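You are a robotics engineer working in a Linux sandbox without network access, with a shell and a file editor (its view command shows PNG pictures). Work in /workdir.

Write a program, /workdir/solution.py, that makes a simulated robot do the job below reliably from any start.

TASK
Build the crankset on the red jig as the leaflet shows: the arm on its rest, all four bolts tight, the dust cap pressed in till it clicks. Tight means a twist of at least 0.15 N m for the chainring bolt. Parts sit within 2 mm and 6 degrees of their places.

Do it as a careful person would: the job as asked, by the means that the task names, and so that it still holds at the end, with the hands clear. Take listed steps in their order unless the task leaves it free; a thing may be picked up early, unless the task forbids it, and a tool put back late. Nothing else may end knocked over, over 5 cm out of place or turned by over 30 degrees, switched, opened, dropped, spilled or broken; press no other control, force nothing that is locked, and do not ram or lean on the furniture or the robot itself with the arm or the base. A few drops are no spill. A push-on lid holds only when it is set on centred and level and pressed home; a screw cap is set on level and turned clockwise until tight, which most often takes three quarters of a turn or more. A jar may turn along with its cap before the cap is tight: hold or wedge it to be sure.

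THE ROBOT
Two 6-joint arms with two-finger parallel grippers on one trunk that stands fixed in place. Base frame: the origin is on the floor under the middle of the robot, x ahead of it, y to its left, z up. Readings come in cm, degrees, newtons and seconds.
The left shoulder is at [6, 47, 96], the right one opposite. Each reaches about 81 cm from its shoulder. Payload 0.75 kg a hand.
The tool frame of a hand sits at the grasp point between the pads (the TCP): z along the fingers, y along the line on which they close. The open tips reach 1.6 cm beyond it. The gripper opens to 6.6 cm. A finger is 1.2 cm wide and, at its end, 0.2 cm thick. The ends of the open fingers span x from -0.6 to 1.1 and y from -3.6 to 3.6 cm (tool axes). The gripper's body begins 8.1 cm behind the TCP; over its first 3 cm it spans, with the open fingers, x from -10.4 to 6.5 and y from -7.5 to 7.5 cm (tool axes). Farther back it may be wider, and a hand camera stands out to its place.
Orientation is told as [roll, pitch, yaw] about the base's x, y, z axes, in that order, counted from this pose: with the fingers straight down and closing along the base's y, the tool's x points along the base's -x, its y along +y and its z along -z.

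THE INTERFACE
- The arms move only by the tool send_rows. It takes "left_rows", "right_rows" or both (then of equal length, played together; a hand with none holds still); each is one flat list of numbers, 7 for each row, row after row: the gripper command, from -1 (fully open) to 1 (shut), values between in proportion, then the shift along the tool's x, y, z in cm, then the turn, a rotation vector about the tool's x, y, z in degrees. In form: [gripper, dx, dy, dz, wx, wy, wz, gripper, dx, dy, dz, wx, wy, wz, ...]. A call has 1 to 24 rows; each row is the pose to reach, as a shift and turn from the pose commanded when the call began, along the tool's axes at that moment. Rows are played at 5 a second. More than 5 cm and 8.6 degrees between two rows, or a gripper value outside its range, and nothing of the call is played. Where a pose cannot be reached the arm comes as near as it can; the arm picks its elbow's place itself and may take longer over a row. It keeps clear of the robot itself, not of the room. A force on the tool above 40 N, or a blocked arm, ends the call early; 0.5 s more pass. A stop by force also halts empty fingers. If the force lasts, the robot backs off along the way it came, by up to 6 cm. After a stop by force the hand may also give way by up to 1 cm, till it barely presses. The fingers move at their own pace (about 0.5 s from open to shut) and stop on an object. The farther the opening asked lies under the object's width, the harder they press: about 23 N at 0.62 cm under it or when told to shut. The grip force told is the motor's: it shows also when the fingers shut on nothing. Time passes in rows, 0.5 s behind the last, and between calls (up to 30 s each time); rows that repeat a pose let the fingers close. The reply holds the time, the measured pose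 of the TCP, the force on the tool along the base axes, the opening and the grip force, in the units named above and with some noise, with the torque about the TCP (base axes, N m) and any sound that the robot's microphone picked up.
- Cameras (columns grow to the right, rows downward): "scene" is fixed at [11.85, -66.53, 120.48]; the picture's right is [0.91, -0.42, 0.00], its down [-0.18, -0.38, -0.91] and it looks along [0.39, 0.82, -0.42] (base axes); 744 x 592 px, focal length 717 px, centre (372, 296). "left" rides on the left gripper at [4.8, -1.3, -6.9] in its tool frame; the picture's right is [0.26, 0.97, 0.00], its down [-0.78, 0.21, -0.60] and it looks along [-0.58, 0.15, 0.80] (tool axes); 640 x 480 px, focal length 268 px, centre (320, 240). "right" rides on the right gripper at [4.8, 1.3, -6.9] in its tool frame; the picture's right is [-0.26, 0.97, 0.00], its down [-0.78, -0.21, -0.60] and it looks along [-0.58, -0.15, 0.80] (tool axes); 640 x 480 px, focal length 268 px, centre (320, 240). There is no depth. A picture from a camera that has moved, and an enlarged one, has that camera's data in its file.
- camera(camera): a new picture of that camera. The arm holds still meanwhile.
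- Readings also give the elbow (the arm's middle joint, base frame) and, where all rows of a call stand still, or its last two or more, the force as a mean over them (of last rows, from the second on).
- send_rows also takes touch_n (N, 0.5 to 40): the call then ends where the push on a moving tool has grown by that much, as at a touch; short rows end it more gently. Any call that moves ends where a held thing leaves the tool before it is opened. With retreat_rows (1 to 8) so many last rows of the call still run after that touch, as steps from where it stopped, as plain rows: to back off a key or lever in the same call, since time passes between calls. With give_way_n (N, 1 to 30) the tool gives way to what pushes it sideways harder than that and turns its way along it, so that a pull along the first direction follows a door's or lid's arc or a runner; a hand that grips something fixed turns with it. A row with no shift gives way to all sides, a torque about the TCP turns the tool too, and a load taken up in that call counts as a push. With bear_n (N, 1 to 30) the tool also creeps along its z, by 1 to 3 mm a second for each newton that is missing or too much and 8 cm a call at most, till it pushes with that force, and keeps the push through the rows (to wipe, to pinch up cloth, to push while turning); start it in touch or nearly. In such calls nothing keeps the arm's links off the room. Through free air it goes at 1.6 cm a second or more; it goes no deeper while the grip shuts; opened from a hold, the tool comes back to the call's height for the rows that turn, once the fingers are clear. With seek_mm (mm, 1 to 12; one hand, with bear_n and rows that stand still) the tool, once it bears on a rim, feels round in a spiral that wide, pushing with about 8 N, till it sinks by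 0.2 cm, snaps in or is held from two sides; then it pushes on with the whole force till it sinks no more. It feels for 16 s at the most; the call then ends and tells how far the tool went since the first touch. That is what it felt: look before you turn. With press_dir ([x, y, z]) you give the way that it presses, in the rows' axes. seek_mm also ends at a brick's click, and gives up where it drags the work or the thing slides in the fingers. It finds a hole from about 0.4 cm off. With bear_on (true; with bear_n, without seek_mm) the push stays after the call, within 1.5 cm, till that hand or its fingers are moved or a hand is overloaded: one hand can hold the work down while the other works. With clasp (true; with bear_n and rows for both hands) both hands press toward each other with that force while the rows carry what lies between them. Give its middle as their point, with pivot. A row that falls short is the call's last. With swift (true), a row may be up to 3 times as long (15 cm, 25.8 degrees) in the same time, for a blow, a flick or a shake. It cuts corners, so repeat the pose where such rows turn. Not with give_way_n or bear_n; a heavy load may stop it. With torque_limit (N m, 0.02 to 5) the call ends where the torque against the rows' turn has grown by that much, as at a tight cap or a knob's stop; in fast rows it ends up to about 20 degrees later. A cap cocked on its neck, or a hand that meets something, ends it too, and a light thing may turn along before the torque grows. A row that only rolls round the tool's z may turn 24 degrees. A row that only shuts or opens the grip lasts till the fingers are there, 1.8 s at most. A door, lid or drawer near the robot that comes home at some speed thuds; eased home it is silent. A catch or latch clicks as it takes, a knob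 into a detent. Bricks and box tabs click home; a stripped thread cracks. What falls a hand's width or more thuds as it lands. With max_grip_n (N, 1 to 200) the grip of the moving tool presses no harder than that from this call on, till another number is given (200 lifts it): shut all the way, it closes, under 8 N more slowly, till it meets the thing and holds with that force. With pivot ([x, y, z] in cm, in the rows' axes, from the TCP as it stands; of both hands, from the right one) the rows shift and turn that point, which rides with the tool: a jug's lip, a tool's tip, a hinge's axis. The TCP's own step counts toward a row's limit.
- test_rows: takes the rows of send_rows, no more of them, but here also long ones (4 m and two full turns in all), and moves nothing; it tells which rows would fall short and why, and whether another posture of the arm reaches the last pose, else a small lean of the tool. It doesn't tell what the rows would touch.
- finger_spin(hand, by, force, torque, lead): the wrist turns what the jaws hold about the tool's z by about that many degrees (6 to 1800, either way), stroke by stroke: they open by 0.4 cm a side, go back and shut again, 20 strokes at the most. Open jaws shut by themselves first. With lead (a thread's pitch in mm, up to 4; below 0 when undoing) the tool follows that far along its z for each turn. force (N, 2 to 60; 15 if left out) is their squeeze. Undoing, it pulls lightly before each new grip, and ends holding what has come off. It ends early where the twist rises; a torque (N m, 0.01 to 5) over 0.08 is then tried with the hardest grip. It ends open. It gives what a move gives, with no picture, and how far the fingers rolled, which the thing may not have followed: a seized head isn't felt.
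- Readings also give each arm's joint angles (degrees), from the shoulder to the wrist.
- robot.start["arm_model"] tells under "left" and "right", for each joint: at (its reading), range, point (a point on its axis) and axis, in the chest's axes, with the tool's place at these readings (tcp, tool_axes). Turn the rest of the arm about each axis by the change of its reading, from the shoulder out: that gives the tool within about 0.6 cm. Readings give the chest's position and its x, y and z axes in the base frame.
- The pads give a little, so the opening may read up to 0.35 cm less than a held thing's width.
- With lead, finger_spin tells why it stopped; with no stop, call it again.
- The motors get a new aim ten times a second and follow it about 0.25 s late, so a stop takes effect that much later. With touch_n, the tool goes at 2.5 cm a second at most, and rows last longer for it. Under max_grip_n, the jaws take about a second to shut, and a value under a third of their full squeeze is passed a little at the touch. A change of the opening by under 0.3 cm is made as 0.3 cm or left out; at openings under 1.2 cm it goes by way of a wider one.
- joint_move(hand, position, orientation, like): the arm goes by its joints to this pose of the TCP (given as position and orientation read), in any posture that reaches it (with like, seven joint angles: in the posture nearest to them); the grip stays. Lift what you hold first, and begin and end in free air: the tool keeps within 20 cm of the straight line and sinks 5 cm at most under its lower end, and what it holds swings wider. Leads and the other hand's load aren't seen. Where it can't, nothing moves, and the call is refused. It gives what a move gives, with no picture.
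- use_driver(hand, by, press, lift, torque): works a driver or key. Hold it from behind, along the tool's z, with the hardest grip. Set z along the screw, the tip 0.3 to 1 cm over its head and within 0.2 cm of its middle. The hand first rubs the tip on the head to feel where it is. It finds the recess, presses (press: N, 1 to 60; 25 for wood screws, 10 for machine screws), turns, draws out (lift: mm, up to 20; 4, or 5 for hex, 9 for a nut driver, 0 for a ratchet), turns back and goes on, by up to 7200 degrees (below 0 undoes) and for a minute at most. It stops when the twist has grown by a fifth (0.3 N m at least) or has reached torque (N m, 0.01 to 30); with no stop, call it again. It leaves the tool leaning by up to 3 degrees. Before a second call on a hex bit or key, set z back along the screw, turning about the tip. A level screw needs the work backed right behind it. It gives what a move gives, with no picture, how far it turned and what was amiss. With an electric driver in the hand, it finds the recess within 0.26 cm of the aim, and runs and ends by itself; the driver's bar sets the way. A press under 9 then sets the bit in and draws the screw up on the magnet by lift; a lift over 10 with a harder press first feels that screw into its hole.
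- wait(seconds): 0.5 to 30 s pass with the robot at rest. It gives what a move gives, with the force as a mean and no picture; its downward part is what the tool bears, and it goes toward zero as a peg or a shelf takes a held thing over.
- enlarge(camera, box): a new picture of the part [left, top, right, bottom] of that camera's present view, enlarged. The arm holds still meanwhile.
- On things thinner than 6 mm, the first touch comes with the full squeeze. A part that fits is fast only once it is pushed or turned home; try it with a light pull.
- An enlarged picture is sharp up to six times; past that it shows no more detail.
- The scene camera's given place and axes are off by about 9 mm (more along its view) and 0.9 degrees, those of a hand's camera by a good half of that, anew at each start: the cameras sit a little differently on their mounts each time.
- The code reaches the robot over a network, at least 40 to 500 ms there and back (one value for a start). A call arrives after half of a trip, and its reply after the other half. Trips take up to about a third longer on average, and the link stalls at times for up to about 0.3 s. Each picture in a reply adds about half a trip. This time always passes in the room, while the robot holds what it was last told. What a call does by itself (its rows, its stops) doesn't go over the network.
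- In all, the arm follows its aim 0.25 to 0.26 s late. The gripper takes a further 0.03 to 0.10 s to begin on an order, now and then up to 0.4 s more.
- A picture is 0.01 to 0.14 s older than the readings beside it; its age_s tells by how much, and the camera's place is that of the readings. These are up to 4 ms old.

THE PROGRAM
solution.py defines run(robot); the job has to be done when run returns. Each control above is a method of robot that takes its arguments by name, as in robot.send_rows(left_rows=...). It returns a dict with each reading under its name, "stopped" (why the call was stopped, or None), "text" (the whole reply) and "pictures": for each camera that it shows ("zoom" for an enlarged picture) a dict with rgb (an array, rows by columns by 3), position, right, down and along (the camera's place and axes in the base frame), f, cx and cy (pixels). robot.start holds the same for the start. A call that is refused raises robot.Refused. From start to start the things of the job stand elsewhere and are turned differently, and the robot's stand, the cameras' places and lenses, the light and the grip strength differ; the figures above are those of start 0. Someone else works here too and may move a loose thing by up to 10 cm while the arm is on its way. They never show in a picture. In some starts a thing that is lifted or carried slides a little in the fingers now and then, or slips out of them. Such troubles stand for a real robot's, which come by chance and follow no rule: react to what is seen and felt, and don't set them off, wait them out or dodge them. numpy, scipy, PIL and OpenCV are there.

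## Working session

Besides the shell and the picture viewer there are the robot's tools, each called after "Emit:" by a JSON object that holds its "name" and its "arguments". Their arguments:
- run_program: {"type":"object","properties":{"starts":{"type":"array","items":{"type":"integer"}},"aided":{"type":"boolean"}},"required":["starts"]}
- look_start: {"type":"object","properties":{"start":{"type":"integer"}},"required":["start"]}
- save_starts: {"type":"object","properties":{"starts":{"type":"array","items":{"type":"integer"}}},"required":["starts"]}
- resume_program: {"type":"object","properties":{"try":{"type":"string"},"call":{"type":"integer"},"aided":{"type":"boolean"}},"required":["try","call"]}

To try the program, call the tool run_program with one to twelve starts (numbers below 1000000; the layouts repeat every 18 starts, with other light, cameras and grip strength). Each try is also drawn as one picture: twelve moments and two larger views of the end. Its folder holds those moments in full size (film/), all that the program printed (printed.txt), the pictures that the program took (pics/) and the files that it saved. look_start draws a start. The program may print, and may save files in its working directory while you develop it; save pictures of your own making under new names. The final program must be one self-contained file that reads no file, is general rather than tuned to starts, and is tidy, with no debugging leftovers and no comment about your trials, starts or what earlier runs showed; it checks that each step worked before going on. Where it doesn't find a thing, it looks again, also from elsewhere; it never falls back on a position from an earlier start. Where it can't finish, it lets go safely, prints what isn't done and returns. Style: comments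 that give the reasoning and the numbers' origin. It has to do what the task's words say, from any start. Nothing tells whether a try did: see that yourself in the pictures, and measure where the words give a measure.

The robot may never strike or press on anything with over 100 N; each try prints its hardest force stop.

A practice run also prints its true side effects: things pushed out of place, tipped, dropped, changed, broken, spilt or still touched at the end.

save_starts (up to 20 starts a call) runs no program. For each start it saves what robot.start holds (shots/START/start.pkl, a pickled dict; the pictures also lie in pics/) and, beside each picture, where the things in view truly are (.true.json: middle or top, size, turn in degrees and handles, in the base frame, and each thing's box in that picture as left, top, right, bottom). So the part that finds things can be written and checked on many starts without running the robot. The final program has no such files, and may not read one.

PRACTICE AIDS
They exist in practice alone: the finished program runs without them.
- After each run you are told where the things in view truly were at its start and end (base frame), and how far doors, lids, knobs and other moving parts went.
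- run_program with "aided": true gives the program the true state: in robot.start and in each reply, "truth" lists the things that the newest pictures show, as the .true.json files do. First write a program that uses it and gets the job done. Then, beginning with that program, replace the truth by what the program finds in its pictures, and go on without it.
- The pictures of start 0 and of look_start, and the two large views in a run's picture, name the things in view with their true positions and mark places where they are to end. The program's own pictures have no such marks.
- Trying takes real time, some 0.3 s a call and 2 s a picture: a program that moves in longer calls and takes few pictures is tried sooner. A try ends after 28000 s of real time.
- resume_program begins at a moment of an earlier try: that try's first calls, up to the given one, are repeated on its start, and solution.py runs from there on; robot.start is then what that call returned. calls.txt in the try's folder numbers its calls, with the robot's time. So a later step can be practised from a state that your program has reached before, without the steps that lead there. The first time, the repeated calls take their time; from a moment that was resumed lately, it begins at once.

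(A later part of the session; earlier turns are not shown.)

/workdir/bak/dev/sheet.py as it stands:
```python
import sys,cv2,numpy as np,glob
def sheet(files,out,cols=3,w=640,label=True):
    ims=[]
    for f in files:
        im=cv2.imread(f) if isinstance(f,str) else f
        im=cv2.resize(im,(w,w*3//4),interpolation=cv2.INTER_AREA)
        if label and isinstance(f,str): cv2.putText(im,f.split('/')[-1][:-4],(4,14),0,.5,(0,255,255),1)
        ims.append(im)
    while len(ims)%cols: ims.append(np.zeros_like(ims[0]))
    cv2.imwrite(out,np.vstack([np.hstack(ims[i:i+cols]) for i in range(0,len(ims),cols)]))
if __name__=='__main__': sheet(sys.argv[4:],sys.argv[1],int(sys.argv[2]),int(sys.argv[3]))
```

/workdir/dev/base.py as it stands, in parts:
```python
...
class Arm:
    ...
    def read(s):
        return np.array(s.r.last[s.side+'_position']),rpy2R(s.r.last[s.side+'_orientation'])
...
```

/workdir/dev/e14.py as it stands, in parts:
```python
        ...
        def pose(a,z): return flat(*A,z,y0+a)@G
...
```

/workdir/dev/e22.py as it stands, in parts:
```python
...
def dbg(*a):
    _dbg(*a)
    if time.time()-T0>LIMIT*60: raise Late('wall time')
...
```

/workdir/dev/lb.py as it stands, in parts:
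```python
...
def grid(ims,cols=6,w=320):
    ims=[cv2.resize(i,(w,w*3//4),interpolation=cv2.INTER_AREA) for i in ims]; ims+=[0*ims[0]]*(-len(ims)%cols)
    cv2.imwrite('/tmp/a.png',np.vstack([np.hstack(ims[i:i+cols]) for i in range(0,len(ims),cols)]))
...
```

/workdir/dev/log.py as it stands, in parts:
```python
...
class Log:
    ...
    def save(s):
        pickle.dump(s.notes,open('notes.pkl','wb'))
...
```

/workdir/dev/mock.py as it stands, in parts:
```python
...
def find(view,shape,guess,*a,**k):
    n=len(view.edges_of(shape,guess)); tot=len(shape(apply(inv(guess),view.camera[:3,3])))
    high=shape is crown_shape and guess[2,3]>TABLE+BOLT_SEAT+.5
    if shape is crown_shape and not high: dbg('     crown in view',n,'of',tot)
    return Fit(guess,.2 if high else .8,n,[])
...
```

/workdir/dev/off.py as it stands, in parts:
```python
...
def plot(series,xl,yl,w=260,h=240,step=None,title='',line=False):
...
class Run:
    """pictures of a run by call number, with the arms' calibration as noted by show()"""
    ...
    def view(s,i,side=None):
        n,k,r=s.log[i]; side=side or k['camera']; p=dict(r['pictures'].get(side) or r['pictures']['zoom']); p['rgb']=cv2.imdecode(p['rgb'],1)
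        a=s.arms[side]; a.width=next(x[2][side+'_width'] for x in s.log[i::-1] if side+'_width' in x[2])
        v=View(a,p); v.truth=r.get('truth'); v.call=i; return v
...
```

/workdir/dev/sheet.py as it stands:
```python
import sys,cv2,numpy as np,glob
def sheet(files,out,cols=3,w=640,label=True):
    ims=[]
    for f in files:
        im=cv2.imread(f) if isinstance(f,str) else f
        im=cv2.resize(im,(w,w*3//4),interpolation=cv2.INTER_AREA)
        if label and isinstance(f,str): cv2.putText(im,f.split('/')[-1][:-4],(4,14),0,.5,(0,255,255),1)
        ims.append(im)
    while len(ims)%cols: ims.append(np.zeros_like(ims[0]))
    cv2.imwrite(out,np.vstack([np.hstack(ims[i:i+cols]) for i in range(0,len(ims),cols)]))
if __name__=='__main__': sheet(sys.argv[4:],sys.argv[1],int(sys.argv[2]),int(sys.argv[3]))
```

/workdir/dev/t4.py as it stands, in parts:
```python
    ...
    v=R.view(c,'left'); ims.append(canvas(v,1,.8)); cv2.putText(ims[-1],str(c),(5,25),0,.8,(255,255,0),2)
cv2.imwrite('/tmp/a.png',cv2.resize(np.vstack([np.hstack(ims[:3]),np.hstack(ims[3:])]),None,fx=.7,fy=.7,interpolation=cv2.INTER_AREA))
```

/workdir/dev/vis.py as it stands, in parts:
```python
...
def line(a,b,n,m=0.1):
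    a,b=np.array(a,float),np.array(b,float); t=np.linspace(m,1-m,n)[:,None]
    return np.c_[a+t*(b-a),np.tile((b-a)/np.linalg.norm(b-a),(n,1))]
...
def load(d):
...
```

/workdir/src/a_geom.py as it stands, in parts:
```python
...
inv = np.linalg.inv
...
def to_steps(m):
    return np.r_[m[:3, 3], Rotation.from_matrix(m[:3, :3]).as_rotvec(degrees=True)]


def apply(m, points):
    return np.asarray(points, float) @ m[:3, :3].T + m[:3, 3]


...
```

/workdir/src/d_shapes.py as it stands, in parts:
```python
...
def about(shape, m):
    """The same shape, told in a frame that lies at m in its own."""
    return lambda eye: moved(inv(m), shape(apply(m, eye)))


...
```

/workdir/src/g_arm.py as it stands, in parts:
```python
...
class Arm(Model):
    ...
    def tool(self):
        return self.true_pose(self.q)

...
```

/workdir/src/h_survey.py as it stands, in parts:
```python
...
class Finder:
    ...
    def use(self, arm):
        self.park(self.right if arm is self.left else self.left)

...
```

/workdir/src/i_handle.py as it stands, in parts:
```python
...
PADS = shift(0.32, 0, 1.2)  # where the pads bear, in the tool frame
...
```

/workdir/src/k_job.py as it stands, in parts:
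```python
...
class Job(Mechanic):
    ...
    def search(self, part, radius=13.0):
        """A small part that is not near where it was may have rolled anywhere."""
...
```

```bash
cd /workdir && grep -n "HOLDER_DEPTH *=\|HOLDER_DEPTH,.*=\|, HOLDER_DEPTH\|KEY_STAND *=\|BOARD_BLOCKS *=" -A3 src/*.py | grep -v j_key | head -40; for s in 10 9; do echo == $s; grep "key over\|key tap\|  key 0\|gripped\|passed\|==" runs/036_start$s/dbg.txt | cut -c1-150 | head -44; done
```

```text
src/f_room.py:14:RING_BOARD_BLOCKS = np.array([(-0.7, 0, 0, 18.5, 10, 0, 0, BOARD_TOP), (-0.7, 0, 0, 17, 5.5, 0, 0, 2.55)])
src/f_room.py-15-
src/f_room.py-16-# The places on the crank board.  The hex key stands in a holder, its handle across the board;
src/f_room.py-17-# it counts as a wall, since the hand comes down from above.
--
src/f_room.py:21:KEY_STAND, HOLDER_DEPTH = flat(13.5, 5.5, BOARD_TOP, 90), 4.3
src/f_room.py:22:BOARD_BLOCKS = np.array([(0, 0, 0, 16, 10, 0, 0, BOARD_TOP), pillar(13.5, 5.5, 1.3, 0, 6.0),
src/f_room.py-23-                         (13.5, 5.5, 90, 3.2, 0, 1.1, 0, 13.6),
src/f_room.py-24-                         pillar(-10.45, 4.6, 1.6, 0, 2.5), pillar(4.0, 4.6, 1.2, 0, 3.7)]
src/f_room.py-25-                        + [pillar(*p[:2, 3], 0.65, 0, 2.65) for p in SPACER_PEGS]
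--
--
== 10
[0 0 0m] == 0 finding the jig and the crank board
[21 35 1m] == 23 taking the hex key
[26 47 1m]   key gripped [-0.09  0.14  0.34  0.26] 1.73
[27 51 1m] == 24 handing the hex key over
[30 60 2m]   key 0.949 [ 0.26 -0.21  0.23  1.2   0.36  1.83]
[32 61 2m]   key 0.94 [ 0.05 -0.01  0.01  0.07  0.01 -0.13]
[34 64 2m]   passed [-0.14  0.09 -0.24 -0.11 -0.05  0.2 ] 1.73
[37 69 2m] == 29 handing the hex key back
[42 76 2m]   passed [-0.26  0.14 -0.03  0.07 -0.37  0.21] 1.73
[45 79 2m]   key 0.959 [-0.01  0.18  0.06 -0.04 -0.14 -0.63]
[45 79 2m] == 30 putting the hex key away
[48 90 2m]   key over [0. 0. 0.] [0.03 0.06 0.11 0.35]
[53 93 3m]   key tap 3.662 []
[54 95 3m]   key over [-0.11  0.1   0.  ] [-0.21  0.02 -0.33  0.04]
[56 96 3m]   key tap 4.29 []
[57 98 3m]   key over [ 0.02 -0.21  0.  ] [-0.01 -0.02  0.18 -0.16]
[59 99 3m]   key tap 4.393 []
[60 101 3m]   key over [0.16 0.21 0.  ] [ 0.06 -0.03  0.1  -0.07]
[65 104 3m]   key tap 3.569 []
[69 109 3m]   key 0.842 [-0.47 -0.01  0.19  0.11  0.59  0.74]
[69 109 3m] == 23 taking the hex key
[72 114 3m]   key gripped [-0.06 -0.25  0.07 -0.55] 1.73
[73 118 3m] == 24 handing the hex key over
[76 126 4m]   key 0.938 [ 0.46  0.01  0.26  0.27  1.46 -1.38]
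[78 128 4m]   key 0.93 [ 0.04  0.    0.    0.06  0.11 -0.19]
[80 132 4m]   passed [-0.03  0.08 -0.06 -0.05  0.07 -0.06] 1.73
[83 136 4m] == 29 handing the hex key back
[88 142 4m]   passed [-0.1  -0.2  -0.12  0.18 -0.28  0.28] 1.73
[91 146 4m]   key 0.908 [ 0.07 -0.29  0.02  0.02 -0.03 -0.14]
[91 146 4m] == 30 putting the hex key away
[94 157 5m]   key over [0. 0. 0.] [ 0.02 -0.05  0.03 -0.04]
[100 161 5m]   key tap 3.484 []
[104 166 5m]   key 0.8 [-0.44 -0.02  0.22  0.06  0.69  0.91]
[104 166 5m] == 23 taking the hex key
[107 171 5m]   key gripped [-0.1   0.16 -0.16  0.24] 1.76
[108 174 5m] == 24 handing the hex key over
[111 183 6m]   key 0.926 [ 0.5  -0.2   0.27  1.04  1.93  2.2 ]
[113 184 6m]   key 0.96 [ 0.06 -0.02  0.01  0.04  0.13  0.03]
[115 188 6m]   passed [-0.13  0.03  0.02 -0.08 -0.1  -0.19] 1.73
[118 193 6m] == 29 handing the hex key back
[123 199 6m]   passed [-0.13  0.13  0.03 -0.32 -0.16 -0.28] 1.73
[126 202 6m]   key 0.888 [ 0.02  0.26  0.04 -0.46 -0.15 -0.27]
[126 202 6m] == 30 putting the hex key away
[129 213 7m]   key over [0. 0. 0.] [ 0.   -0.08  0.1  -0.16]
== 9
[0 0 0m] == 0 finding the jig and the crank board
[21 36 1m] == 23 taking the hex key
[26 48 1m]   key gripped [-0.06 -0.12  0.28 -0.34] 1.73
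[27 52 1m] == 24 handing the hex key over
[30 60 2m]   key 0.811 [ 0.07  0.17 -0.01 -0.68  0.85 -0.89]
[32 62 2m]   key 0.786 [ 0.01  0.01 -0.04  0.03  0.06 -0.12]
[34 66 2m]   passed [-0.16  0.08 -0.28 -0.35 -0.13 -0.04] 1.7
[37 71 2m] == 29 handing the hex key back
[42 78 2m]   passed [-0.2  -0.   -0.14  0.05 -0.01  0.09] 1.73
[45 81 2m]   key 0.792 [ 0.01 -0.17  0.17 -0.32 -0.01 -0.26]
[45 81 2m] == 30 putting the hex key away
[48 92 2m]   key over [0. 0. 0.] [-0.03 -0.03  0.11 -0.1 ]
[51 94 3m]   key tap 4.424 []
[52 96 3m]   key over [-0.11  0.1   0.  ] [-0.12 -0.07 -0.02 -0.1 ]
[57 100 3m]   key tap 3.412 []
[61 105 3m]   key 0.931 [-0.5  -0.07  0.24 -0.04  0.44 -1.89]
[61 105 3m] == 23 taking the hex key
[64 111 3m]   key gripped [-0.13 -0.1  -0.07 -0.14] 1.73
[65 114 3m] == 24 handing the hex key over
[68 123 3m]   key 0.905 [-0.02  0.11 -0.22 -0.58  0.64 -0.59]
[70 124 3m]   key 0.796 [ 0.03  0.02  0.04  0.08  0.07 -0.02]
[72 128 4m]   passed [-0.04  0.05 -0.1  -0.21 -0.17 -0.27] 1.7
[75 134 4m] == 29 handing the hex key back
[80 140 4m]   passed [-0.14  0.05 -0.06 -0.2  -0.33  0.01] 1.73
[83 144 4m]   key 0.823 [ 0.07 -0.08 -0.01 -0.29  0.28  0.11]
[83 144 4m] == 30 putting the hex key away
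[86 154 4m]   key over [0. 0. 0.] [-0.08  0.09  0.01  0.11]
[89 156 5m]   key tap 4.526 []
[90 158 5m]   key over [-0.11  0.1   0.  ] [-0.13 -0.17  0.01 -0.18]
[93 160 5m]   key tap 4.57 []
[94 162 5m]   key over [ 0.02 -0.21  0.  ] [ 0.02 -0.05 -0.03  0.02]
[97 164 5m]   key tap 4.573 []
[98 166 5m]   key over [0.16 0.21 0.  ] [-0.1   0.   -0.1   0.12]
[101 168 5m]   key tap 4.563 []
[102 170 5m]   key over [-0.3  -0.05  0.  ] [-0.03  0.1  -0.03  0.11]
[105 172 5m]   key tap 4.588 []
[106 173 5m]   key over [ 0.28 -0.18  0.  ] [-0.07 -0.01  0.03  0.21]
[109 176 6m]   key tap 4.602 []
[110 177 6m]   key over [-0.1   0.35  0.  ] [-0.02 -0.12 -0.03 -0.18]
[113 180 6m]   key tap 4.63 []
[114 181 6m]   key over [-0.18 -0.35  0.  ] [ 0.03 -0.02  0.04  0.12]
[117 184 6m]   key tap 4.625 []
[118 185 6m]   key over [0.4  0.15 0.  ] [-0.02 -0.19 -0.02 -0.49]
[121 188 6m]   key tap 4.635 []
```

```bash
cd /workdir && ls start0/pics shots/15/pics 2>/dev/null; python3 - <<'E'
import json,glob
for f in glob.glob('shots/15/pics/*scene*.true.json'):
    d=json.load(open(f))
    for t in (d if isinstance(d,list) else d.get('things',d)):
        s=json.dumps(t)
        if 'key' in s or 'holder' in s or 'board' in s: print(s[:400])
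E
ls runs/036_start15/film
```

```text
shots/15/pics:
000_left.json
000_left.png
000_left.true.json
000_right.json
000_right.png
000_right.true.json
000_scene.json
000_scene.png
000_scene.true.json

start0/pics:
000_left.json
000_left.png
000_right.json
000_right.png
000_scene.json
000_scene.png
00_0s.png
01_29s.png
02_50s.png
03_76s.png
04_96s.png
05_122s.png
06_145s.png
07_180s.png
08_211s.png
09_262s.png
10_307s.png
11_378s.png
```

```bash
cd /workdir && python3 - <<'E'
import json,glob
d=json.load(open('shots/15/pics/000_scene.true.json'))
print(type(d), list(d)[:5] if isinstance(d,dict) else len(d))
L=d if isinstance(d,list) else d.get('things') or list(d.items())
for t in L:
    s=json.dumps(t)
    if 'key' in s or 'holder' in s or 'board' in s or 'stand' in s: print(s[:500])
E
python3 -c "
from PIL import Image
im=Image.open('runs/036_start15/film/03_76s.png');print(im.size)"; ls runs/036_start15/v*key*.jpg runs/036_start10/v*key*.jpg
```

```text
<class 'dict'> ['time_s', 'things']
(640, 400)
runs/036_start10/v0030_key.jpg
runs/036_start10/v0032_key.jpg
runs/036_start10/v0045_key.jpg
runs/036_start10/v0069_key.jpg
runs/036_start10/v0076_key.jpg
runs/036_start10/v0078_key.jpg
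runs/036_start10/v0091_key.jpg
runs/036_start10/v0104_key.jpg
runs/036_start10/v0111_key.jpg
runs/036_start10/v0113_key.jpg
runs/036_start10/v0126_key.jpg
runs/036_start10/v0142_key.jpg
runs/036_start15/v0030_key.jpg
runs/036_start15/v0032_key.jpg
runs/036_start15/v0045_key.jpg
```

View /workdir/runs/036_start10/v0069_key.jpg

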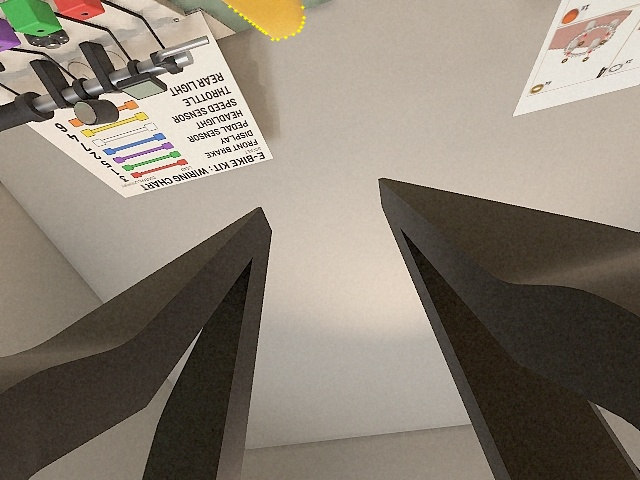

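```bash
cd /workdir && python3 - <<'E'
import json,re,numpy as np
d=json.load(open('shots/15/pics/000_scene.true.json'))['things']
L=d if isinstance(d,list) else list(d.items())
for t in L:
    s=json.dumps(t)
    if 'key' in s or 'holder' in s or 'board' in s or 'stand' in s: print(s[:330])
import matplotlib; matplotlib.use('Agg'); import matplotlib.pyplot as plt
fig,ax=plt.subplots(1,3,figsize=(15,5))
def vec(s): return np.array([float(x) for x in s.split()])
for a,st in zip(ax,(15,10,9)):
    n=0
    for l in open(f'runs/036_start{st}/dbg.txt'):
        m=re.search(r'key over \[(.*?)\] \[(.*?)\]',l)
        if m: aside=vec(m[1]); p=aside[:2]-vec(m[2])[:2]
        m=re.search(r'sunk (\S+) \[(.*?)\]',l)
        if m and float(m[1])>4.1: p=aside[:2]-vec(m[2])[:2]
        m=re.search(r'key tap (\S+)',l)
        if m:
            h=float(m[1]); n+=1
            a.plot(*p,'ro' if h<4.2 else 'b.'); a.text(*p,f'{n}',fontsize=7)
    a.set_aspect('equal'); a.set_title(st); a.grid()
plt.tight_layout(); plt.savefig('/tmp/a.png',dpi=70)
E
grep "sunk\|key tap\|key over" runs/036_start15/dbg.txt | head -24 | cut -c1-110; grep "sunk\|key tap\|key over" runs/036_start10/dbg.txt | head -18 | cut -c1-110
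```

```text
[27 56 1m] == 24 handing the hex key over
[48 97 3m]   key over [0. 0. 0.] [-0.01 -0.    0.06  0.16]
[50 98 3m]     sunk 4.657 [ 0.01 -0.05  0.24  0.16]
[51 99 3m]     sunk 4.178 [ 0.09 -0.04  0.72  0.04]
[52 100 3m]   key tap 4.163 []
[53 102 3m]   key over [-0.11  0.1   0.  ] [ 0.07 -0.18  0.08  0.05]
[55 104 3m]     sunk 4.259 [ 0.01 -0.11  0.2   0.14]
[56 105 3m]   key tap 4.257 []
[57 107 3m]   key over [ 0.02 -0.21  0.  ] [-0.03 -0.11  0.07 -0.25]
[59 108 3m]     sunk 4.344 [-0.08 -0.08  0.21 -0.27]
[60 109 3m]   key tap 4.266 []
[61 111 3m]   key over [0.16 0.21 0.  ] [-0.02 -0.15  0.04 -0.23]
[63 112 3m]     sunk 4.271 [ 0.06 -0.04  0.3  -0.16]
[64 113 3m]   key tap 4.263 []
[65 115 3m]   key over [-0.3  -0.05  0.  ] [ 0.05  0.04 -0.03  0.16]
[67 117 3m]     sunk 4.348 [0.02 0.04 0.21 0.14]
[68 118 3m]   key tap 4.273 []
[69 119 3m]   key over [ 0.28 -0.18  0.  ] [ 0.   -0.04 -0.    0.28]
[71 121 3m]     sunk 4.279 [0.02 0.03 0.29 0.35]
[72 122 3m]   key tap 4.268 []
[73 124 3m]   key over [-0.1   0.35  0.  ] [ 0.04  0.08 -0.01 -0.05]
[75 125 3m]   key tap 4.452 []
[76 127 4m]   key over [-0.18 -0.35  0.  ] [-0.    0.1   0.08  0.14]
[78 129 4m]     sunk 4.362 [-0.07  0.    0.39  0.12]
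[27 51 1m] == 24 handing the hex key over
[48 90 2m]   key over [0. 0. 0.] [0.03 0.06 0.11 0.35]
[50 91 2m]     sunk 4.407 [0.06 0.07 0.49 0.36]
[51 92 2m]     sunk 4.173 [0.15 0.05 0.73 0.06]
[52 92 2m]     sunk 3.789 [0.23 0.03 1.11 0.17]
[53 93 3m]   key tap 3.662 []
[54 95 3m]   key over [-0.11  0.1   0.  ] [-0.21  0.02 -0.33  0.04]
[56 96 3m]   key tap 4.29 []
[57 98 3m]   key over [ 0.02 -0.21  0.  ] [-0.01 -0.02  0.18 -0.16]
[59 99 3m]   key tap 4.393 []
[60 101 3m]   key over [0.16 0.21 0.  ] [ 0.06 -0.03  0.1  -0.07]
[62 102 3m]     sunk 4.374 [ 0.05  0.    0.32 -0.07]
[63 103 3m]     sunk 4.1 [ 0.03  0.07  0.59 -0.06]
[64 104 3m]     sunk 3.75 [ 0.11  0.1   0.94 -0.05]
[65 104 3m]     sunk 3.569 [0.18 0.12 1.12 0.15]
[65 104 3m]   key tap 3.569 []
[73 118 3m] == 24 handing the hex key over
[94 157 5m]   key over [0. 0. 0.] [ 0.02 -0.05  0.03 -0.04]Traceback (most recent call last):
  File "<stdin>", line 7, in <module>
ModuleNotFoundError: No module named 'matplotlib'
```

View /tmp/a.png

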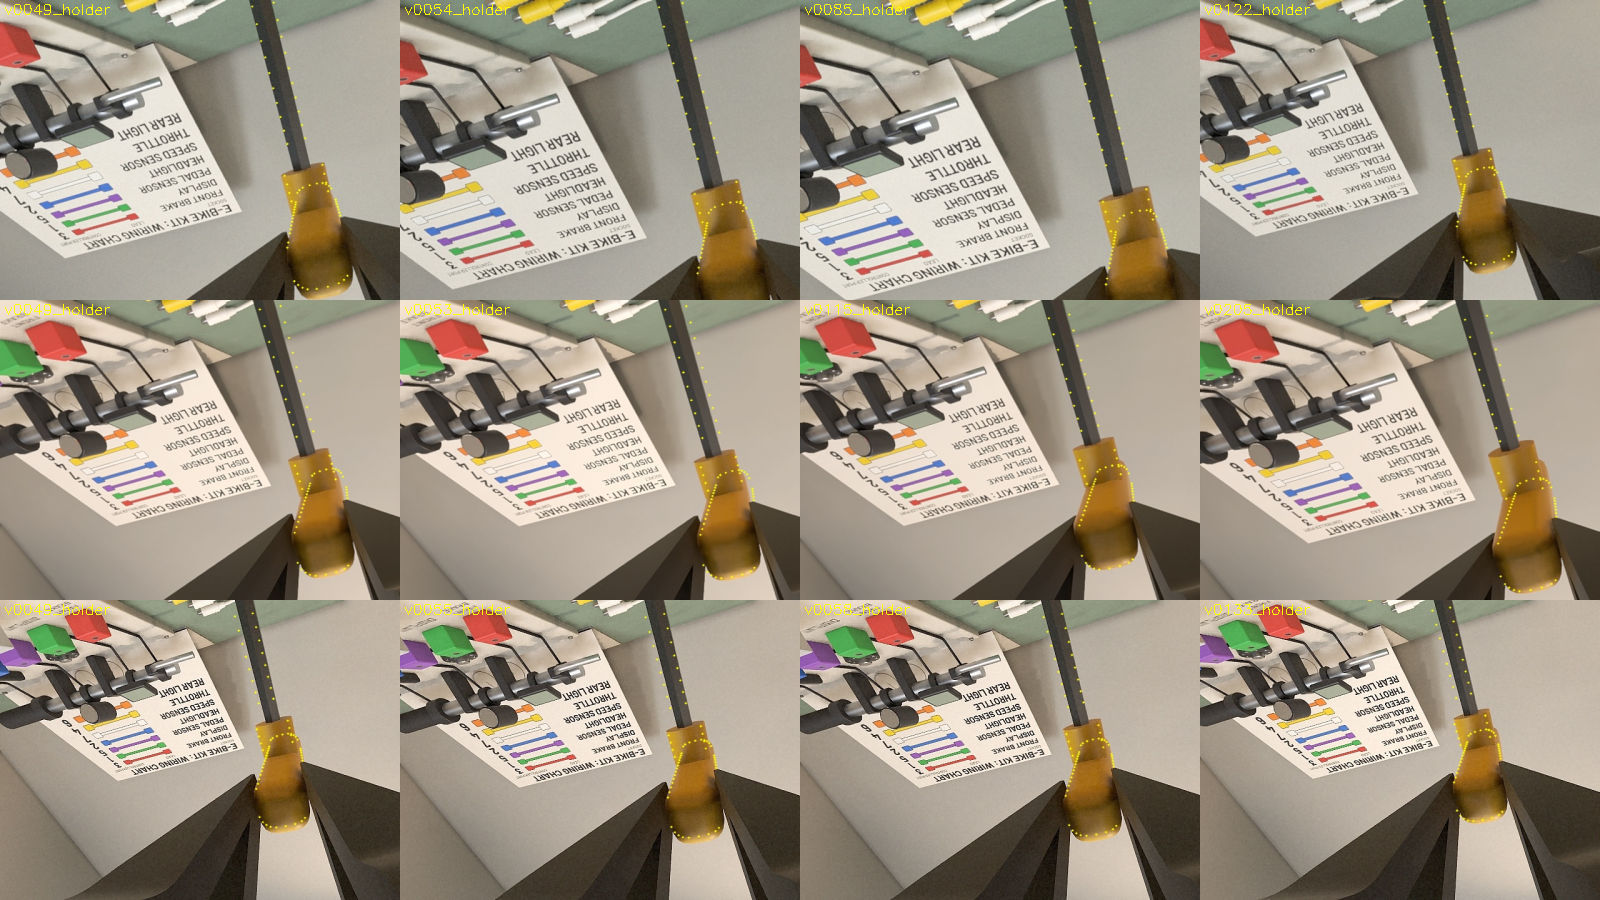

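View /workdir/runs/036_start15/film.png

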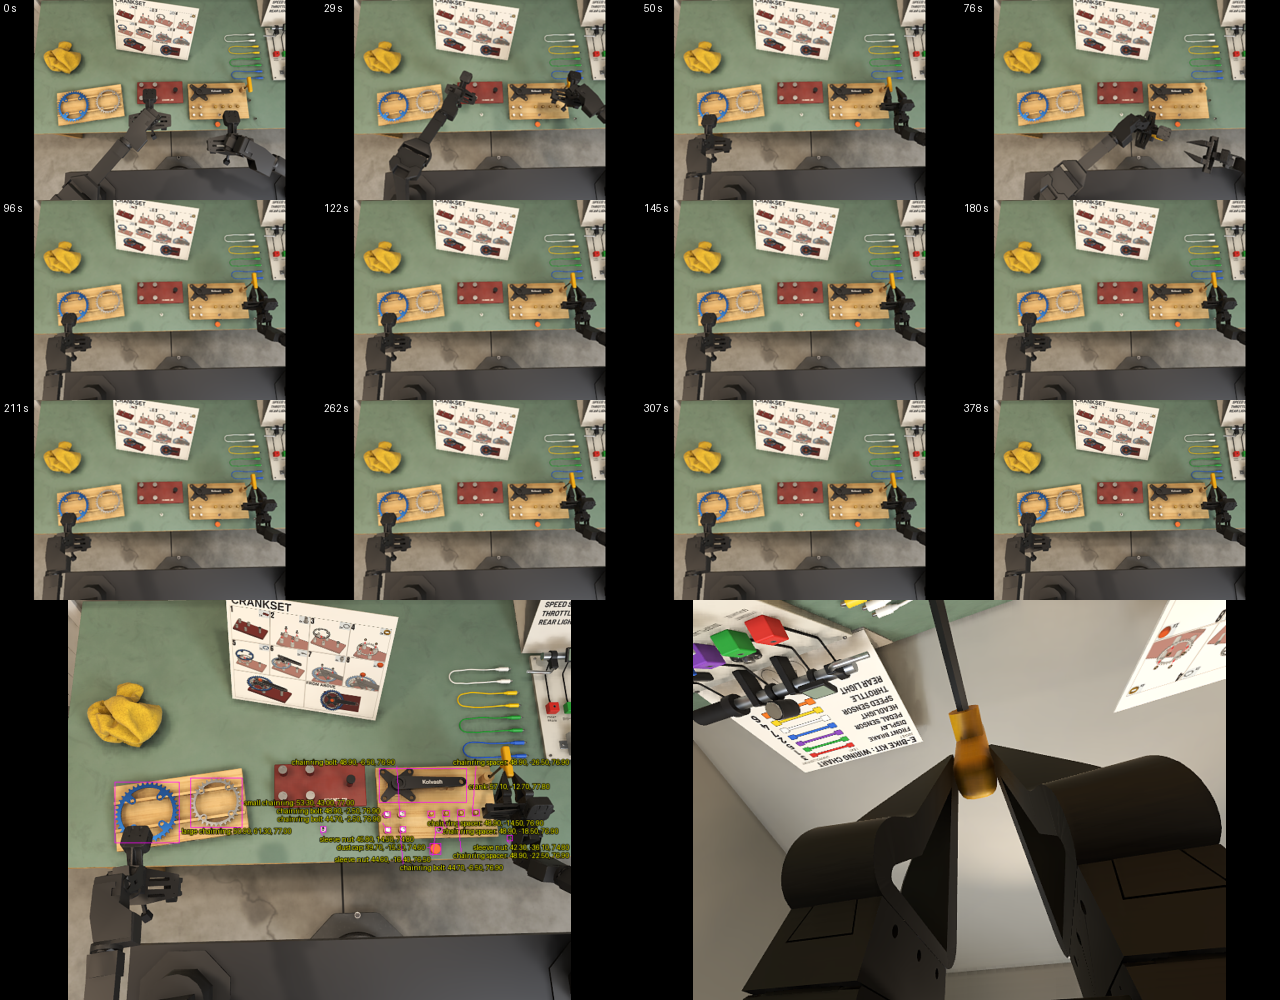

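```bash
cd /workdir && rm -f /tmp/a.png && python3 - <<'E'
import re,numpy as np
from PIL import Image,ImageDraw
im=Image.new('RGB',(1500,800),'white'); D=ImageDraw.Draw(im)
def vec(s): return np.array([float(x) for x in s.split()])
for k,st in enumerate((15,10,9)):
    n=0; c=np.array([250+500*k,250])
    D.line([c[0]-240,c[1],c[0]+240,c[1]],'grey'); D.line([c[0],10,c[0],490],'grey')
    for r in (0.25,0.5,0.75): D.ellipse([*(c-300*r),*(c+300*r)],outline='lightgrey')
    for l in open(f'runs/036_start{st}/dbg.txt'):
        m=re.search(r'key over \[(.*?)\] \[(.*?)\]',l)
        if m: aside=vec(m[1]); p=aside[:2]-vec(m[2])[:2]
        m=re.search(r'sunk (\S+) \[(.*?)\]',l)
        if m and float(m[1])>4.1: p=aside[:2]-vec(m[2])[:2]
        m=re.search(r'key tap (\S+)',l)
        if m:
            h=float(m[1]); n+=1; u=c+300*p*(1,-1)
            D.ellipse([*(u-4),*(u+4)],fill='red' if h<4.2 else 'blue'); D.text(tuple(u+4),f'{n}:{h:.2f}',fill='black')
f=Image.open('runs/036_start15/film/03_76s.png').convert('RGB')
im.paste(f.crop((390,140,460,200)).resize((350,300),Image.LANCZOS),(0,500))
im.save('/tmp/a.png')
E
ls runs/036_start15/v00[0-2]*; ls runs/036_start15/pics | head -40 | tr '\n' ' '
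```

```text
runs/036_start15/v0021_cross.jpg
000_left.json 000_left.png 000_right.json 000_right.png 000_scene.json 000_scene.png 005_left.json 005_left.png 007_left.json 007_left.png 010_left.json 010_left.png 012_left.json 012_left.png 015_right.json 015_right.png 017_right.json 017_right.png 020_right.json 020_right.png 022_right.json 022_right.png 026_right.json 026_right.png 039_left.json 039_left.png 041_left.json 041_left.png 050_left.json 050_left.png 057_left.json 057_left.png 063_zoom.json 063_zoom.png 069_zoom.json 069_zoom.png 073_zoom.json 073_zoom.png 078_zoom.json 078_zoom.png 
```

View /tmp/a.png

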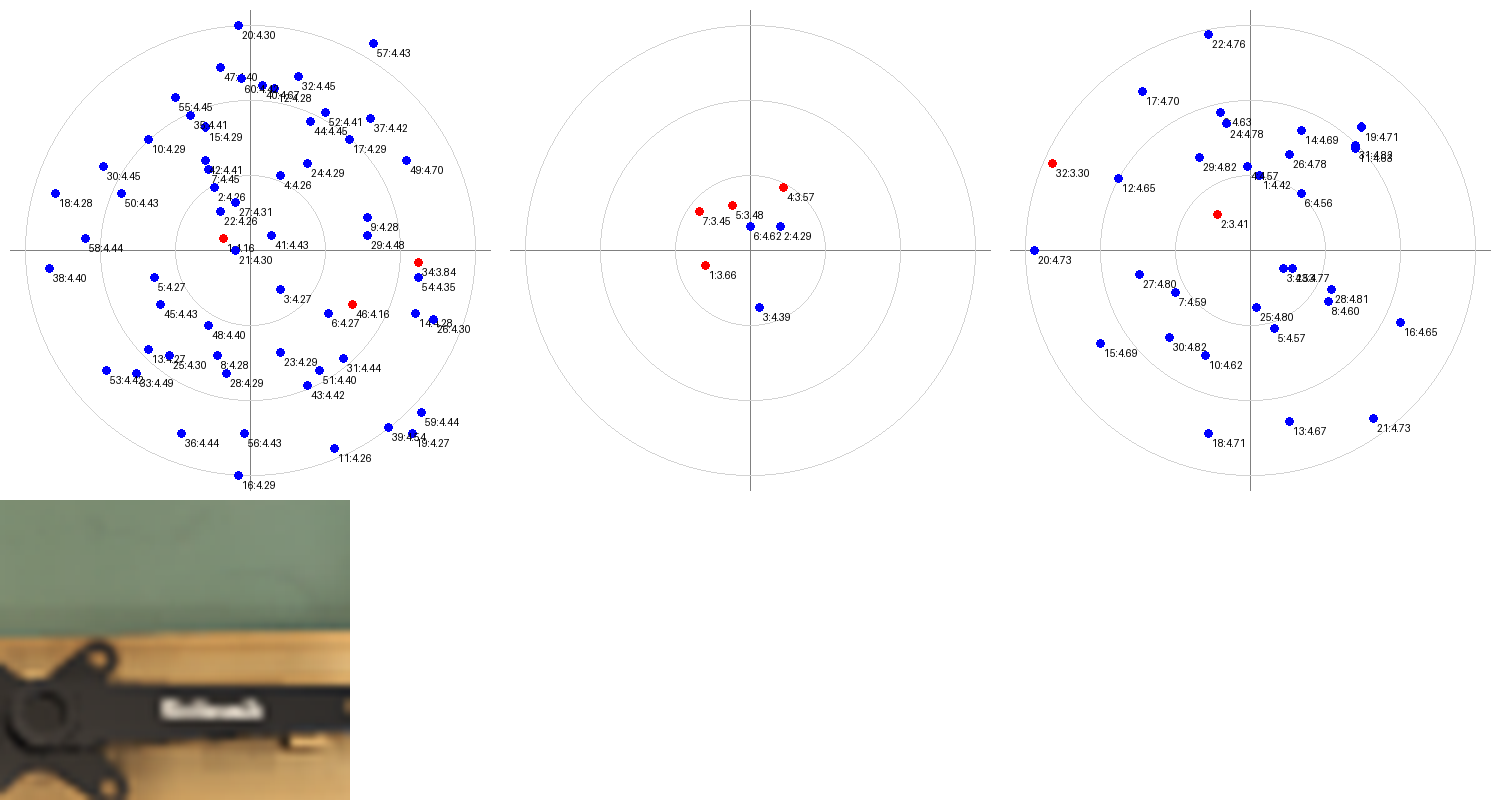

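```bash
cd /workdir && grep -v "key over\|sunk" runs/036_start9/dbg.txt | tail -12 | cut -c1-130; grep -B6 "key tap 3.30" runs/036_start9/dbg.txt | cut -c1-120; cat dev/off.py | head -40; grep -n "def look_at_load" -A28 src/*.py | cut -d- -f3- ; grep -n "^PADS\|def view_of_load" -A8 src/*.py | cut -d- -f3- | head -30
```

```text
[171 240 8m]   key tap 4.769 []
[175 244 8m]   key tap 4.781 []
[179 248 8m]   key tap 4.799 []
[183 252 9m]   key tap 4.784 []
[187 256 9m]   key tap 4.796 []
[191 260 9m]   key tap 4.812 []
[195 264 9m]   key tap 4.817 []
[199 267 9m]   key tap 4.815 []
[203 271 10m]   key tap 4.815 []
[210 278 10m]   key tap 3.301 []
[214 284 10m]   key 0.909 [-0.17  0.28  0.   -0.1   7.85  2.64]
[216 290 10m] END
[204 273 10m]   key over [-0.42  0.17  0.  ] [0.18 0.08 0.13 0.21]
[206 274 10m]     sunk 4.76 [ 0.15 -0.15  0.36 -0.18]
[207 275 10m]     sunk 4.343 [ 0.24 -0.12  0.77 -0.21]
[208 276 10m]     sunk 4.018 [ 0.35 -0.05  1.1  -0.12]
[209 277 10m]     sunk 3.816 [ 0.4   0.    1.3  -0.14]
[210 278 10m]     sunk 3.301 [ 0.57  0.05  1.81 -0.27]
[210 278 10m]   key tap 3.301 []
"""offline harness: loads the modules of src/ and logged pictures"""
import pickle,glob,sys,time,os
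for _f in sorted(glob.glob('/workdir/src/[a-y]_*.py')): exec(compile(open(_f).read(),_f,'exec'))
np.set_printoptions(precision=2,suppress=True,linewidth=170)
sys.path.insert(0,'/workdir/dev')
from sheet import sheet
OArm=Model
def loadrun(d):
    arms={s:OArm(s) for s in('left','right')}; V=[]
    for i,(n,k,r) in enumerate(pickle.load(open(d+'/log.pkl','rb'))):
        if 'left_position' in r:
            for s in arms: arms[s].width=r[s+'_width']
        for c,p in r['pictures'].items():
            c2=k.get('camera',c)
            if c2=='scene': continue
            v=View(arms[c2],p); v.zoom=c=='zoom'; v.truth=r.get('truth'); v.call=i; V.append(v)
    return arms,V
def canvas(v,k=1,gamma=1.):
    im=np.ascontiguousarray(v.rgb[...,::-1])
    if gamma!=1: im=(255*(im/255.)**gamma).astype('u1')
    return cv2.resize(im,None,fx=k,fy=k,interpolation=cv2.INTER_CUBIC) if k!=1 else im.copy()
def dots(im,u,k=1,col=(0,255,255),r=12):
    for a in u:
        if np.abs(a).max()<3000: cv2.circle(im,(int(((a[0]+.5)*k-.5)*16),int(((a[1]+.5)*k-.5)*16)),r,col,-1,cv2.LINE_AA,4)
    return im
def draw(v,shape,pose,k=1,im=None,col=(0,255,255),gamma=1.,txt=None):
    if im is None: im=canvas(v,k,gamma)
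    e=v.edges_of(shape,pose); dots(im,v.pixels(apply(pose,e[:,:3])),k,col,16)
    if txt: cv2.putText(im,txt,(5,25),0,.8,(255,255,0),2)
    return im
def top(v,pose,x0,x1,y0,y1,z,s,grid=1):
    X,Y=np.meshgrid(np.arange(x0,x1,1/s),np.arange(y1,y0,-1/s))
    im=sample(canvas(v,1,.7),v.pixels(apply(pose,np.stack([X,Y,0*X+z],-1))),cv2.BORDER_CONSTANT)
    if grid:
        for x in np.arange(np.ceil(x0),x1,grid):
            for y in np.arange(np.ceil(y0),y1,grid): cv2.circle(im,(int(round((x-x0)*s)),int(round((y1-y)*s))),2 if x==0 or y==0 else 1,(255,255,0),-1)
    return im
def fitdims(items,make,dims,keys,rounds=(5,4,3,2,2,2,2),verbose=True):
    """items: [views, pose, spread]; joint GN over poses and dims (make(dims)->shape with fixed point count apart from hiding)"""
    for reach in rounds:
src/i_handle.py:176:    def look_at_load(self, arm, view):
        """Fit the part in the fingers; it may have slid along the pads and swung between them."""
        kind, pads = arm.load.kind, inv(arm.held) @ PADS
        spin, best = 0.01 if kind.round else 1.0, None
        for slide, swing in ((0.1, 2), (0.4, 9)):
            rock = 7 if kind is SPACER else 0.3 + 0.3 * swing  # a spacer is held along two lines
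            found = find(view, about(kind.shape, pads), view.tool @ PADS,
                         (slide, 0.03 + 0.2 * slide, slide, rock, swing, spin), count=400 + 100 * swing)
            dbg("  load", found.share, to_steps(inv(view.tool @ PADS) @ found.pose))  # DEV
            if best is None or found.share > best.share + 0.08:
                best = found
            if best.share > 0.65:
                break
        arm.held = inv(view.tool) @ best.pose @ inv(pads)
        show("load", view, (kind.shape, view.tool @ arm.held))  # DEV

    def holds(self, arm, kind):
        """The pads give a little, and a bolt's head has flats."""
        return -0.45 < arm.width - kind.width < 0.25

    def pick(self, arm, part, goal):
        """Take a part so that it can be set at `goal`; gives the goal as the grasp needs it turned."""
        kind = part.kind
        self.use(arm)
        grasp, _ = self.plan(arm, part, goal)
        arm.travel(self.room(), raised(part.pose @ grasp, 3.5), opening=kind.width + GAP)
        found = self.sight(arm, part, 1.2)
        if found.share < GOOD_SHARE:
            part.lost = True
src/i_handle.py:6:PADS = shift(0.32, 0, 1.2)  # where the pads bear, in the tool frame
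DETOUR = 2.5  # what setting a part down on the way costs, next to the grasps' awkwardness


def transfers(kind, here, there):
    """The cost of each grasp from here to there, for each turn that leaves the part the same."""
    steps = range(0, len(HEADINGS), kind.period // HEADING_STEP)
    return here[..., None, :, :] + np.stack([np.roll(there, -k, -2) for k in steps], -3)


src/i_handle.py:227:    def view_of_load(self, arm, *more):
        """A picture of the part in the fingers and of these points, as large as they allow."""
        kind = arm.load.kind
        if not self.holds(arm, kind):
            raise Mishap(f"the {kind.name} has slipped from the fingers")
        if not kind.small:
            return arm.look()
        middle = apply(arm.tool @ arm.held, kind.middle)
        return arm.zoom(np.vstack([ball(middle, kind.size + 0.3), *more]))
```

```bash
cd /workdir && sed -n 40,120p dev/off.py | grep -n "class Run" -A32; grep -n "^def find\b\|^def find(" -A26 src/c_vision.py; grep -n "def show" -A16 dev/log.py dev/main.py | cut -d- -f3- | head -24
```

```text
47:class Run:
48-    """pictures of a run by call number, with the arms' calibration as noted by show()"""
49-    def __init__(s,d):
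50-        d=d if d.startswith('/') else '/workdir/runs/'+d
51-        s.log=loadlog(d); s.notes=pickle.load(open(d+'/notes.pkl','rb')); s.shows=[n for n in s.notes if n[0]=='show']; s.arms={k:Model(k) for k in('left','right')}
52-        for n in s.shows: a=s.arms[n[3]]; a.set_offsets(n[4]); a.mount,a.gains=n[5],n[6]; a.base=n[8] if len(n)>8 else a.base
53-        s.pics=[i for i,(n,k,r) in enumerate(s.log) if r['pictures']]
54-    def view(s,i,side=None):
55-        n,k,r=s.log[i]; side=side or k['camera']; p=dict(r['pictures'].get(side) or r['pictures']['zoom']); p['rgb']=cv2.imdecode(p['rgb'],1)
56-        a=s.arms[side]; a.width=next(x[2][side+'_width'] for x in s.log[i::-1] if side+'_width' in x[2])
57-        v=View(a,p); v.truth=r.get('truth'); v.call=i; return v
58-def dbg(*a): pass
59-def show(*a): pass
60-import json
61-def layout(k):
62-    T=json.load(open(f'/workdir/shots/{k}/pics/000_scene.true.json'))['things']
63-    b=np.array([t['centre'] for t in T if t['name']=='chainring bolt']); s=np.array([t['centre'] for t in T if t['name']=='chainring spacer']); c=[t for t in T if t['name']=='crank'][0]
64-    d=s[np.argmin(s[:,1])]-s[np.argmax(s[:,1])]; yaw=np.degrees(np.arctan2(d[1],d[0]))
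65-    B=flat(*b.mean(0)[:2],74,yaw)@shift(12.1,5.7); return T,B
66-JIGS={0:(58.2,27),1:(52.8,21.5),2:(57.7,27.8),3:(53.6,22.5),4:(53,12),5:(47.1,27.6),6:(49.6,6),7:(47.3,15.5),8:(63,11.4),9:(49.6,11.7),10:(53.3,6.5),11:(48.6,16.8),12:(48.2,5),13:(49.4,17.2),14:(58.8,20.8),15:(59.2,21.8),16:(49.1,13.2),17:(57.5,21.3)}
67-def overview(k):
68-    R=Run(f'020_start{k}'); T,_=layout(k); O=[n for n in R.shows if n[1]=='over']
69-    return R,T,O[0][7][0],O[-1][7][0]
70-S20=(20,21,22,24,26,27,28,29,30,33,34,35)
291:def find(view, shape, guess, spread, prior_spread=None, count=500):
292-    """Search about a guess, then fit.  The shape is searched in all axes with a spread."""
293-    spread = np.asarray(spread, float)
294-    edges = view.edges_of(shape, guess)
295-    if len(edges) < 8:
296-        return Fit(guess, 0.0, len(edges), [])
297-    edges = edges[::max(1, len(edges) // 110)]
298-    coarse = 4 if view.scale(guess[:3, 3]) * spread[:2].max() > 12 else 2
299-
300-    def score(steps, stage):
301-        blur = (coarse, 2, 1)[int(3 * stage)]
302-        return (likeness(view, edges, guess @ from_steps(steps), blur)
303-                - 0.002 * ((steps / spread) ** 2).sum(1))
304-
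305-    pose = guess @ from_steps(climb(score, spread, count))
306-    return fit([view], shape, pose, spread if prior_spread is None else prior_spread,
307-               (3, 2, 2), guess)
308-
309-
310-def scan(view, shape, guess, radius, yaws=(0,), keep=3):
311-    """The likeliest level poses within `radius` of a guess, best first."""
312-    step = 2.5 / view.scale(guess[:3, 3])
313-    line = np.arange(-radius, radius + step, step)
314-    grid = np.stack(np.meshgrid(line, line), -1).reshape(-1, 2)
315-    moves = from_steps(np.c_[grid, np.zeros((len(grid), 4))])
316-    scores = []
317-    for yaw in yaws:
dev/log.py:28:def show(name,v,*items):
    im=canvas(v)
    for (shape,pose),col in zip(items,((0,255,255),(255,255,0),(255,0,255),(0,255,0),(0,0,255))*3):
        e=v.edges_of(shape,pose)
        for a in v.pixels(apply(pose,e[:,:3])): cv2.circle(im,(int(a[0]*16),int(a[1]*16)),18,col,-1,cv2.LINE_AA,4)
    cv2.imwrite('v%04d_%s.jpg'%(ROBOT.n,name),im)
    ROBOT.notes.append(('show',name,ROBOT.n,v.arm.side,v.arm.offsets,v.arm.mount,v.arm.gains,[p for s,p in items],v.arm.base))
```

```bash
cd /workdir && cat > /tmp/t1.py <<'E'
exec(open('/workdir/dev/off.py').read())
for st,sel in ((15,range(0,60,5)),(9,range(0,32,3)),(10,range(7))):
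    R=Run(f'036_start{st}'); H=[n for n in R.shows if n[1]=='holder']
    print('start',st)
    for k in sel:
        if k>=len(H): break
        n=H[k]; v=R.view(n[2]-1 if R.log[n[2]-1][0]=='enlarge' else n[2]); key=n[7][0]
        held=inv(v.tool)@key; pads=inv(held)@PADS
        f=find(v,about(key_shape,pads),v.tool@PADS,(0.3,0.2,0.3,1,6,1),count=1500)
        d=to_steps(inv(v.tool@PADS)@f.pose); tip=apply(f.pose@inv(pads),(0,0,0))-key[:3,3]
        print(k+1,round(R.log[v.call][2]['time']),round(f.share,2),d,'tip',tip,'w',R.log[v.call][2]['right_width'],R.log[v.call][2]['right_grip_force'])
E
time python3 /tmp/t1.py; rm -f /tmp/a.png; python3 - <<'E'
from PIL import Image
im=Image.new('RGB',(1400,600))
f=Image.open('/workdir/runs/036_start15/film/03_76s.png').convert('RGB')
im.paste(f.crop((466,156,506,196)).resize((600,600),Image.LANCZOS),(0,0))
im.paste(Image.open('/workdir/runs/036_start15/pics/020_right.png').convert('RGB').resize((800,600)),(600,0))
im.save('/tmp/a.png')
E
```

```text
start 15Traceback (most recent call last):
  File "/tmp/t1.py", line 11, in <module>
    print(k+1,round(R.log[v.call][2]['time']),round(f.share,2),d,'tip',tip,'w',R.log[v.call][2]['right_width'],R.log[v.call][2]['right_grip_force'])
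                    ~~~~~~~~~~~~~~~~^^^^^^^^
KeyError: 'time'

real	0m1.589s
user	0m1.352s
sys	0m0.191s
```

View /tmp/a.png

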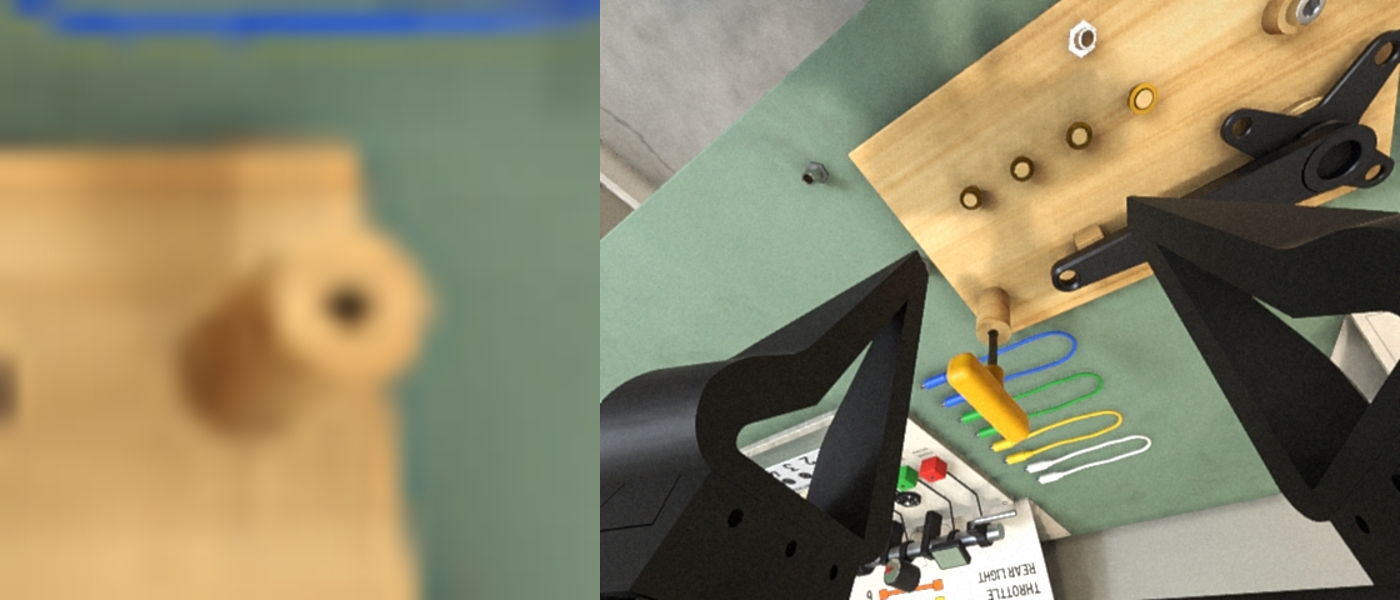

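```bash
cd /workdir && sed -i "s/round(R.log\[v.call\]\[2\]\['time'\]),//; s/,'w',R.log.*$/)/" /tmp/t1.py && python3 /tmp/t1.py; cat runs/036_start9/printed.txt | tail -5 | cut -c1-300; rm -f /tmp/a.png; python3 - <<'E'
from PIL import Image
f=Image.open('/workdir/runs/036_start9/film.png').convert('RGB'); f.crop((0,600,1280,1000)).save('/tmp/a.png')
E
```

```text
start 15
1 0.42 [-0.2   0.   -0.18  0.85  2.98  0.45] tip [-0.72  0.04  0.1 ]
6 0.48 [-0.26 -0.   -0.1   0.78  3.4   0.45] tip [-0.71  0.05  0.14]
11 0.39 [ 0.04  0.   -0.57  0.6  -0.31  0.53] tip [-0.51  0.07  0.06]
16 0.55 [-0.07 -0.03  0.01  0.13 -0.32  0.2 ] tip [ 0.08 -0.    0.08]
21 0.5 [-0.36  0.    0.03  0.61  4.33  0.49] tip [-0.74  0.07  0.18]
26 0.48 [-0.23  0.   -0.15  0.61  3.38  0.56] tip [-0.76  0.08  0.11]
31 0.46 [-0.03  0.02 -0.38  0.83  2.98  0.62] tip [-0.94  0.09 -0.04]
36 0.6 [-0.07 -0.03  0.28 -0.01  1.53  0.29] tip [ 0.    0.03 -0.04]
41 0.44 [-0.21 -0.   -0.12  0.42  5.53  0.75] tip [-1.14  0.13  0.02]
46 0.4 [ 0.04  0.03 -0.48  0.97  1.47  0.67] tip [-0.76  0.09 -0.03]
51 0.45 [-0.24 -0.   -0.08  0.37  5.82  0.81] tip [-1.15  0.15  0.04]
56 0.51 [-0.08 -0.04 -0.02 -0.12  2.91  0.45] tip [-0.56  0.06 -0.03]
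start 9
1 0.45 [ 0.07 -0.08 -0.04  1.22  0.19  0.4 ] tip [-0.08 -0.1  -0.07]
4 0.5 [ 0.08  0.02 -0.09  1.56  1.6   0.43] tip [-0.4  -0.01 -0.14]
7 0.51 [ 0.31 -0.   -0.04  0.81 -0.91 -0.21] tip [ 0.09 -0.1  -0.26]
10 0.47 [-0.11 -0.02  0.14  0.34  3.55  0.08] tip [-0.52 -0.03 -0.06]
13 0.32 [ 0.25  0.   -0.35  0.24  0.79  0.27] tip [-0.53  0.04 -0.24]
16 0.49 [-0.01  0.01  0.01  0.36  4.88  0.32] tip [-0.92  0.04 -0.18]
19 0.53 [-0.09 -0.01  0.08  0.36  2.46  0.02] tip [-0.37 -0.03 -0.03]
22 0.55 [-0.04 -0.    0.04  0.12  6.24  0.34] tip [-1.15  0.05 -0.19]
25 0.58 [-0.12 -0.02  0.1   0.3   4.44  0.01] tip [-0.73 -0.04 -0.07]
28 0.6 [-0.07 -0.    0.05  0.33  5.91  0.09] tip [-1.07 -0.01 -0.15]
31 0.53 [-0.02  0.    0.01  0.23  8.56  0.29] tip [-1.63  0.03 -0.26]
start 10
1 0.5 [ 0.17  0.06 -0.46 -0.33  0.14  0.89] tip [-0.52  0.23 -0.1 ]
2 0.47 [ 0.29  0.08 -0.61  0.34 -1.53  1.03] tip [-0.37  0.22 -0.12]
3 0.55 [ 0.19  0.03 -0.29  0.18 -1.57  0.67] tip [-0.03  0.13 -0.06]
4 0.52 [ 0.1  -0.02 -0.2  -0.36 -0.85  0.77] tip [-0.06  0.14 -0.02]
5 0.58 [ 0.12 -0.02 -0.32  1.33 -0.54  1.1 ] tip [-0.23  0.07 -0.05]
6 0.52 [ 0.25  0.1  -0.44 -0.4  -1.31  0.41] tip [-0.23  0.2  -0.12]
7 0.52 [ 0.23  0.08 -0.43 -0.53 -1.18  0.42] tip [-0.25  0.19 -0.1 ]
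Trying again: the hex key does not go into its holder.
DONE
```

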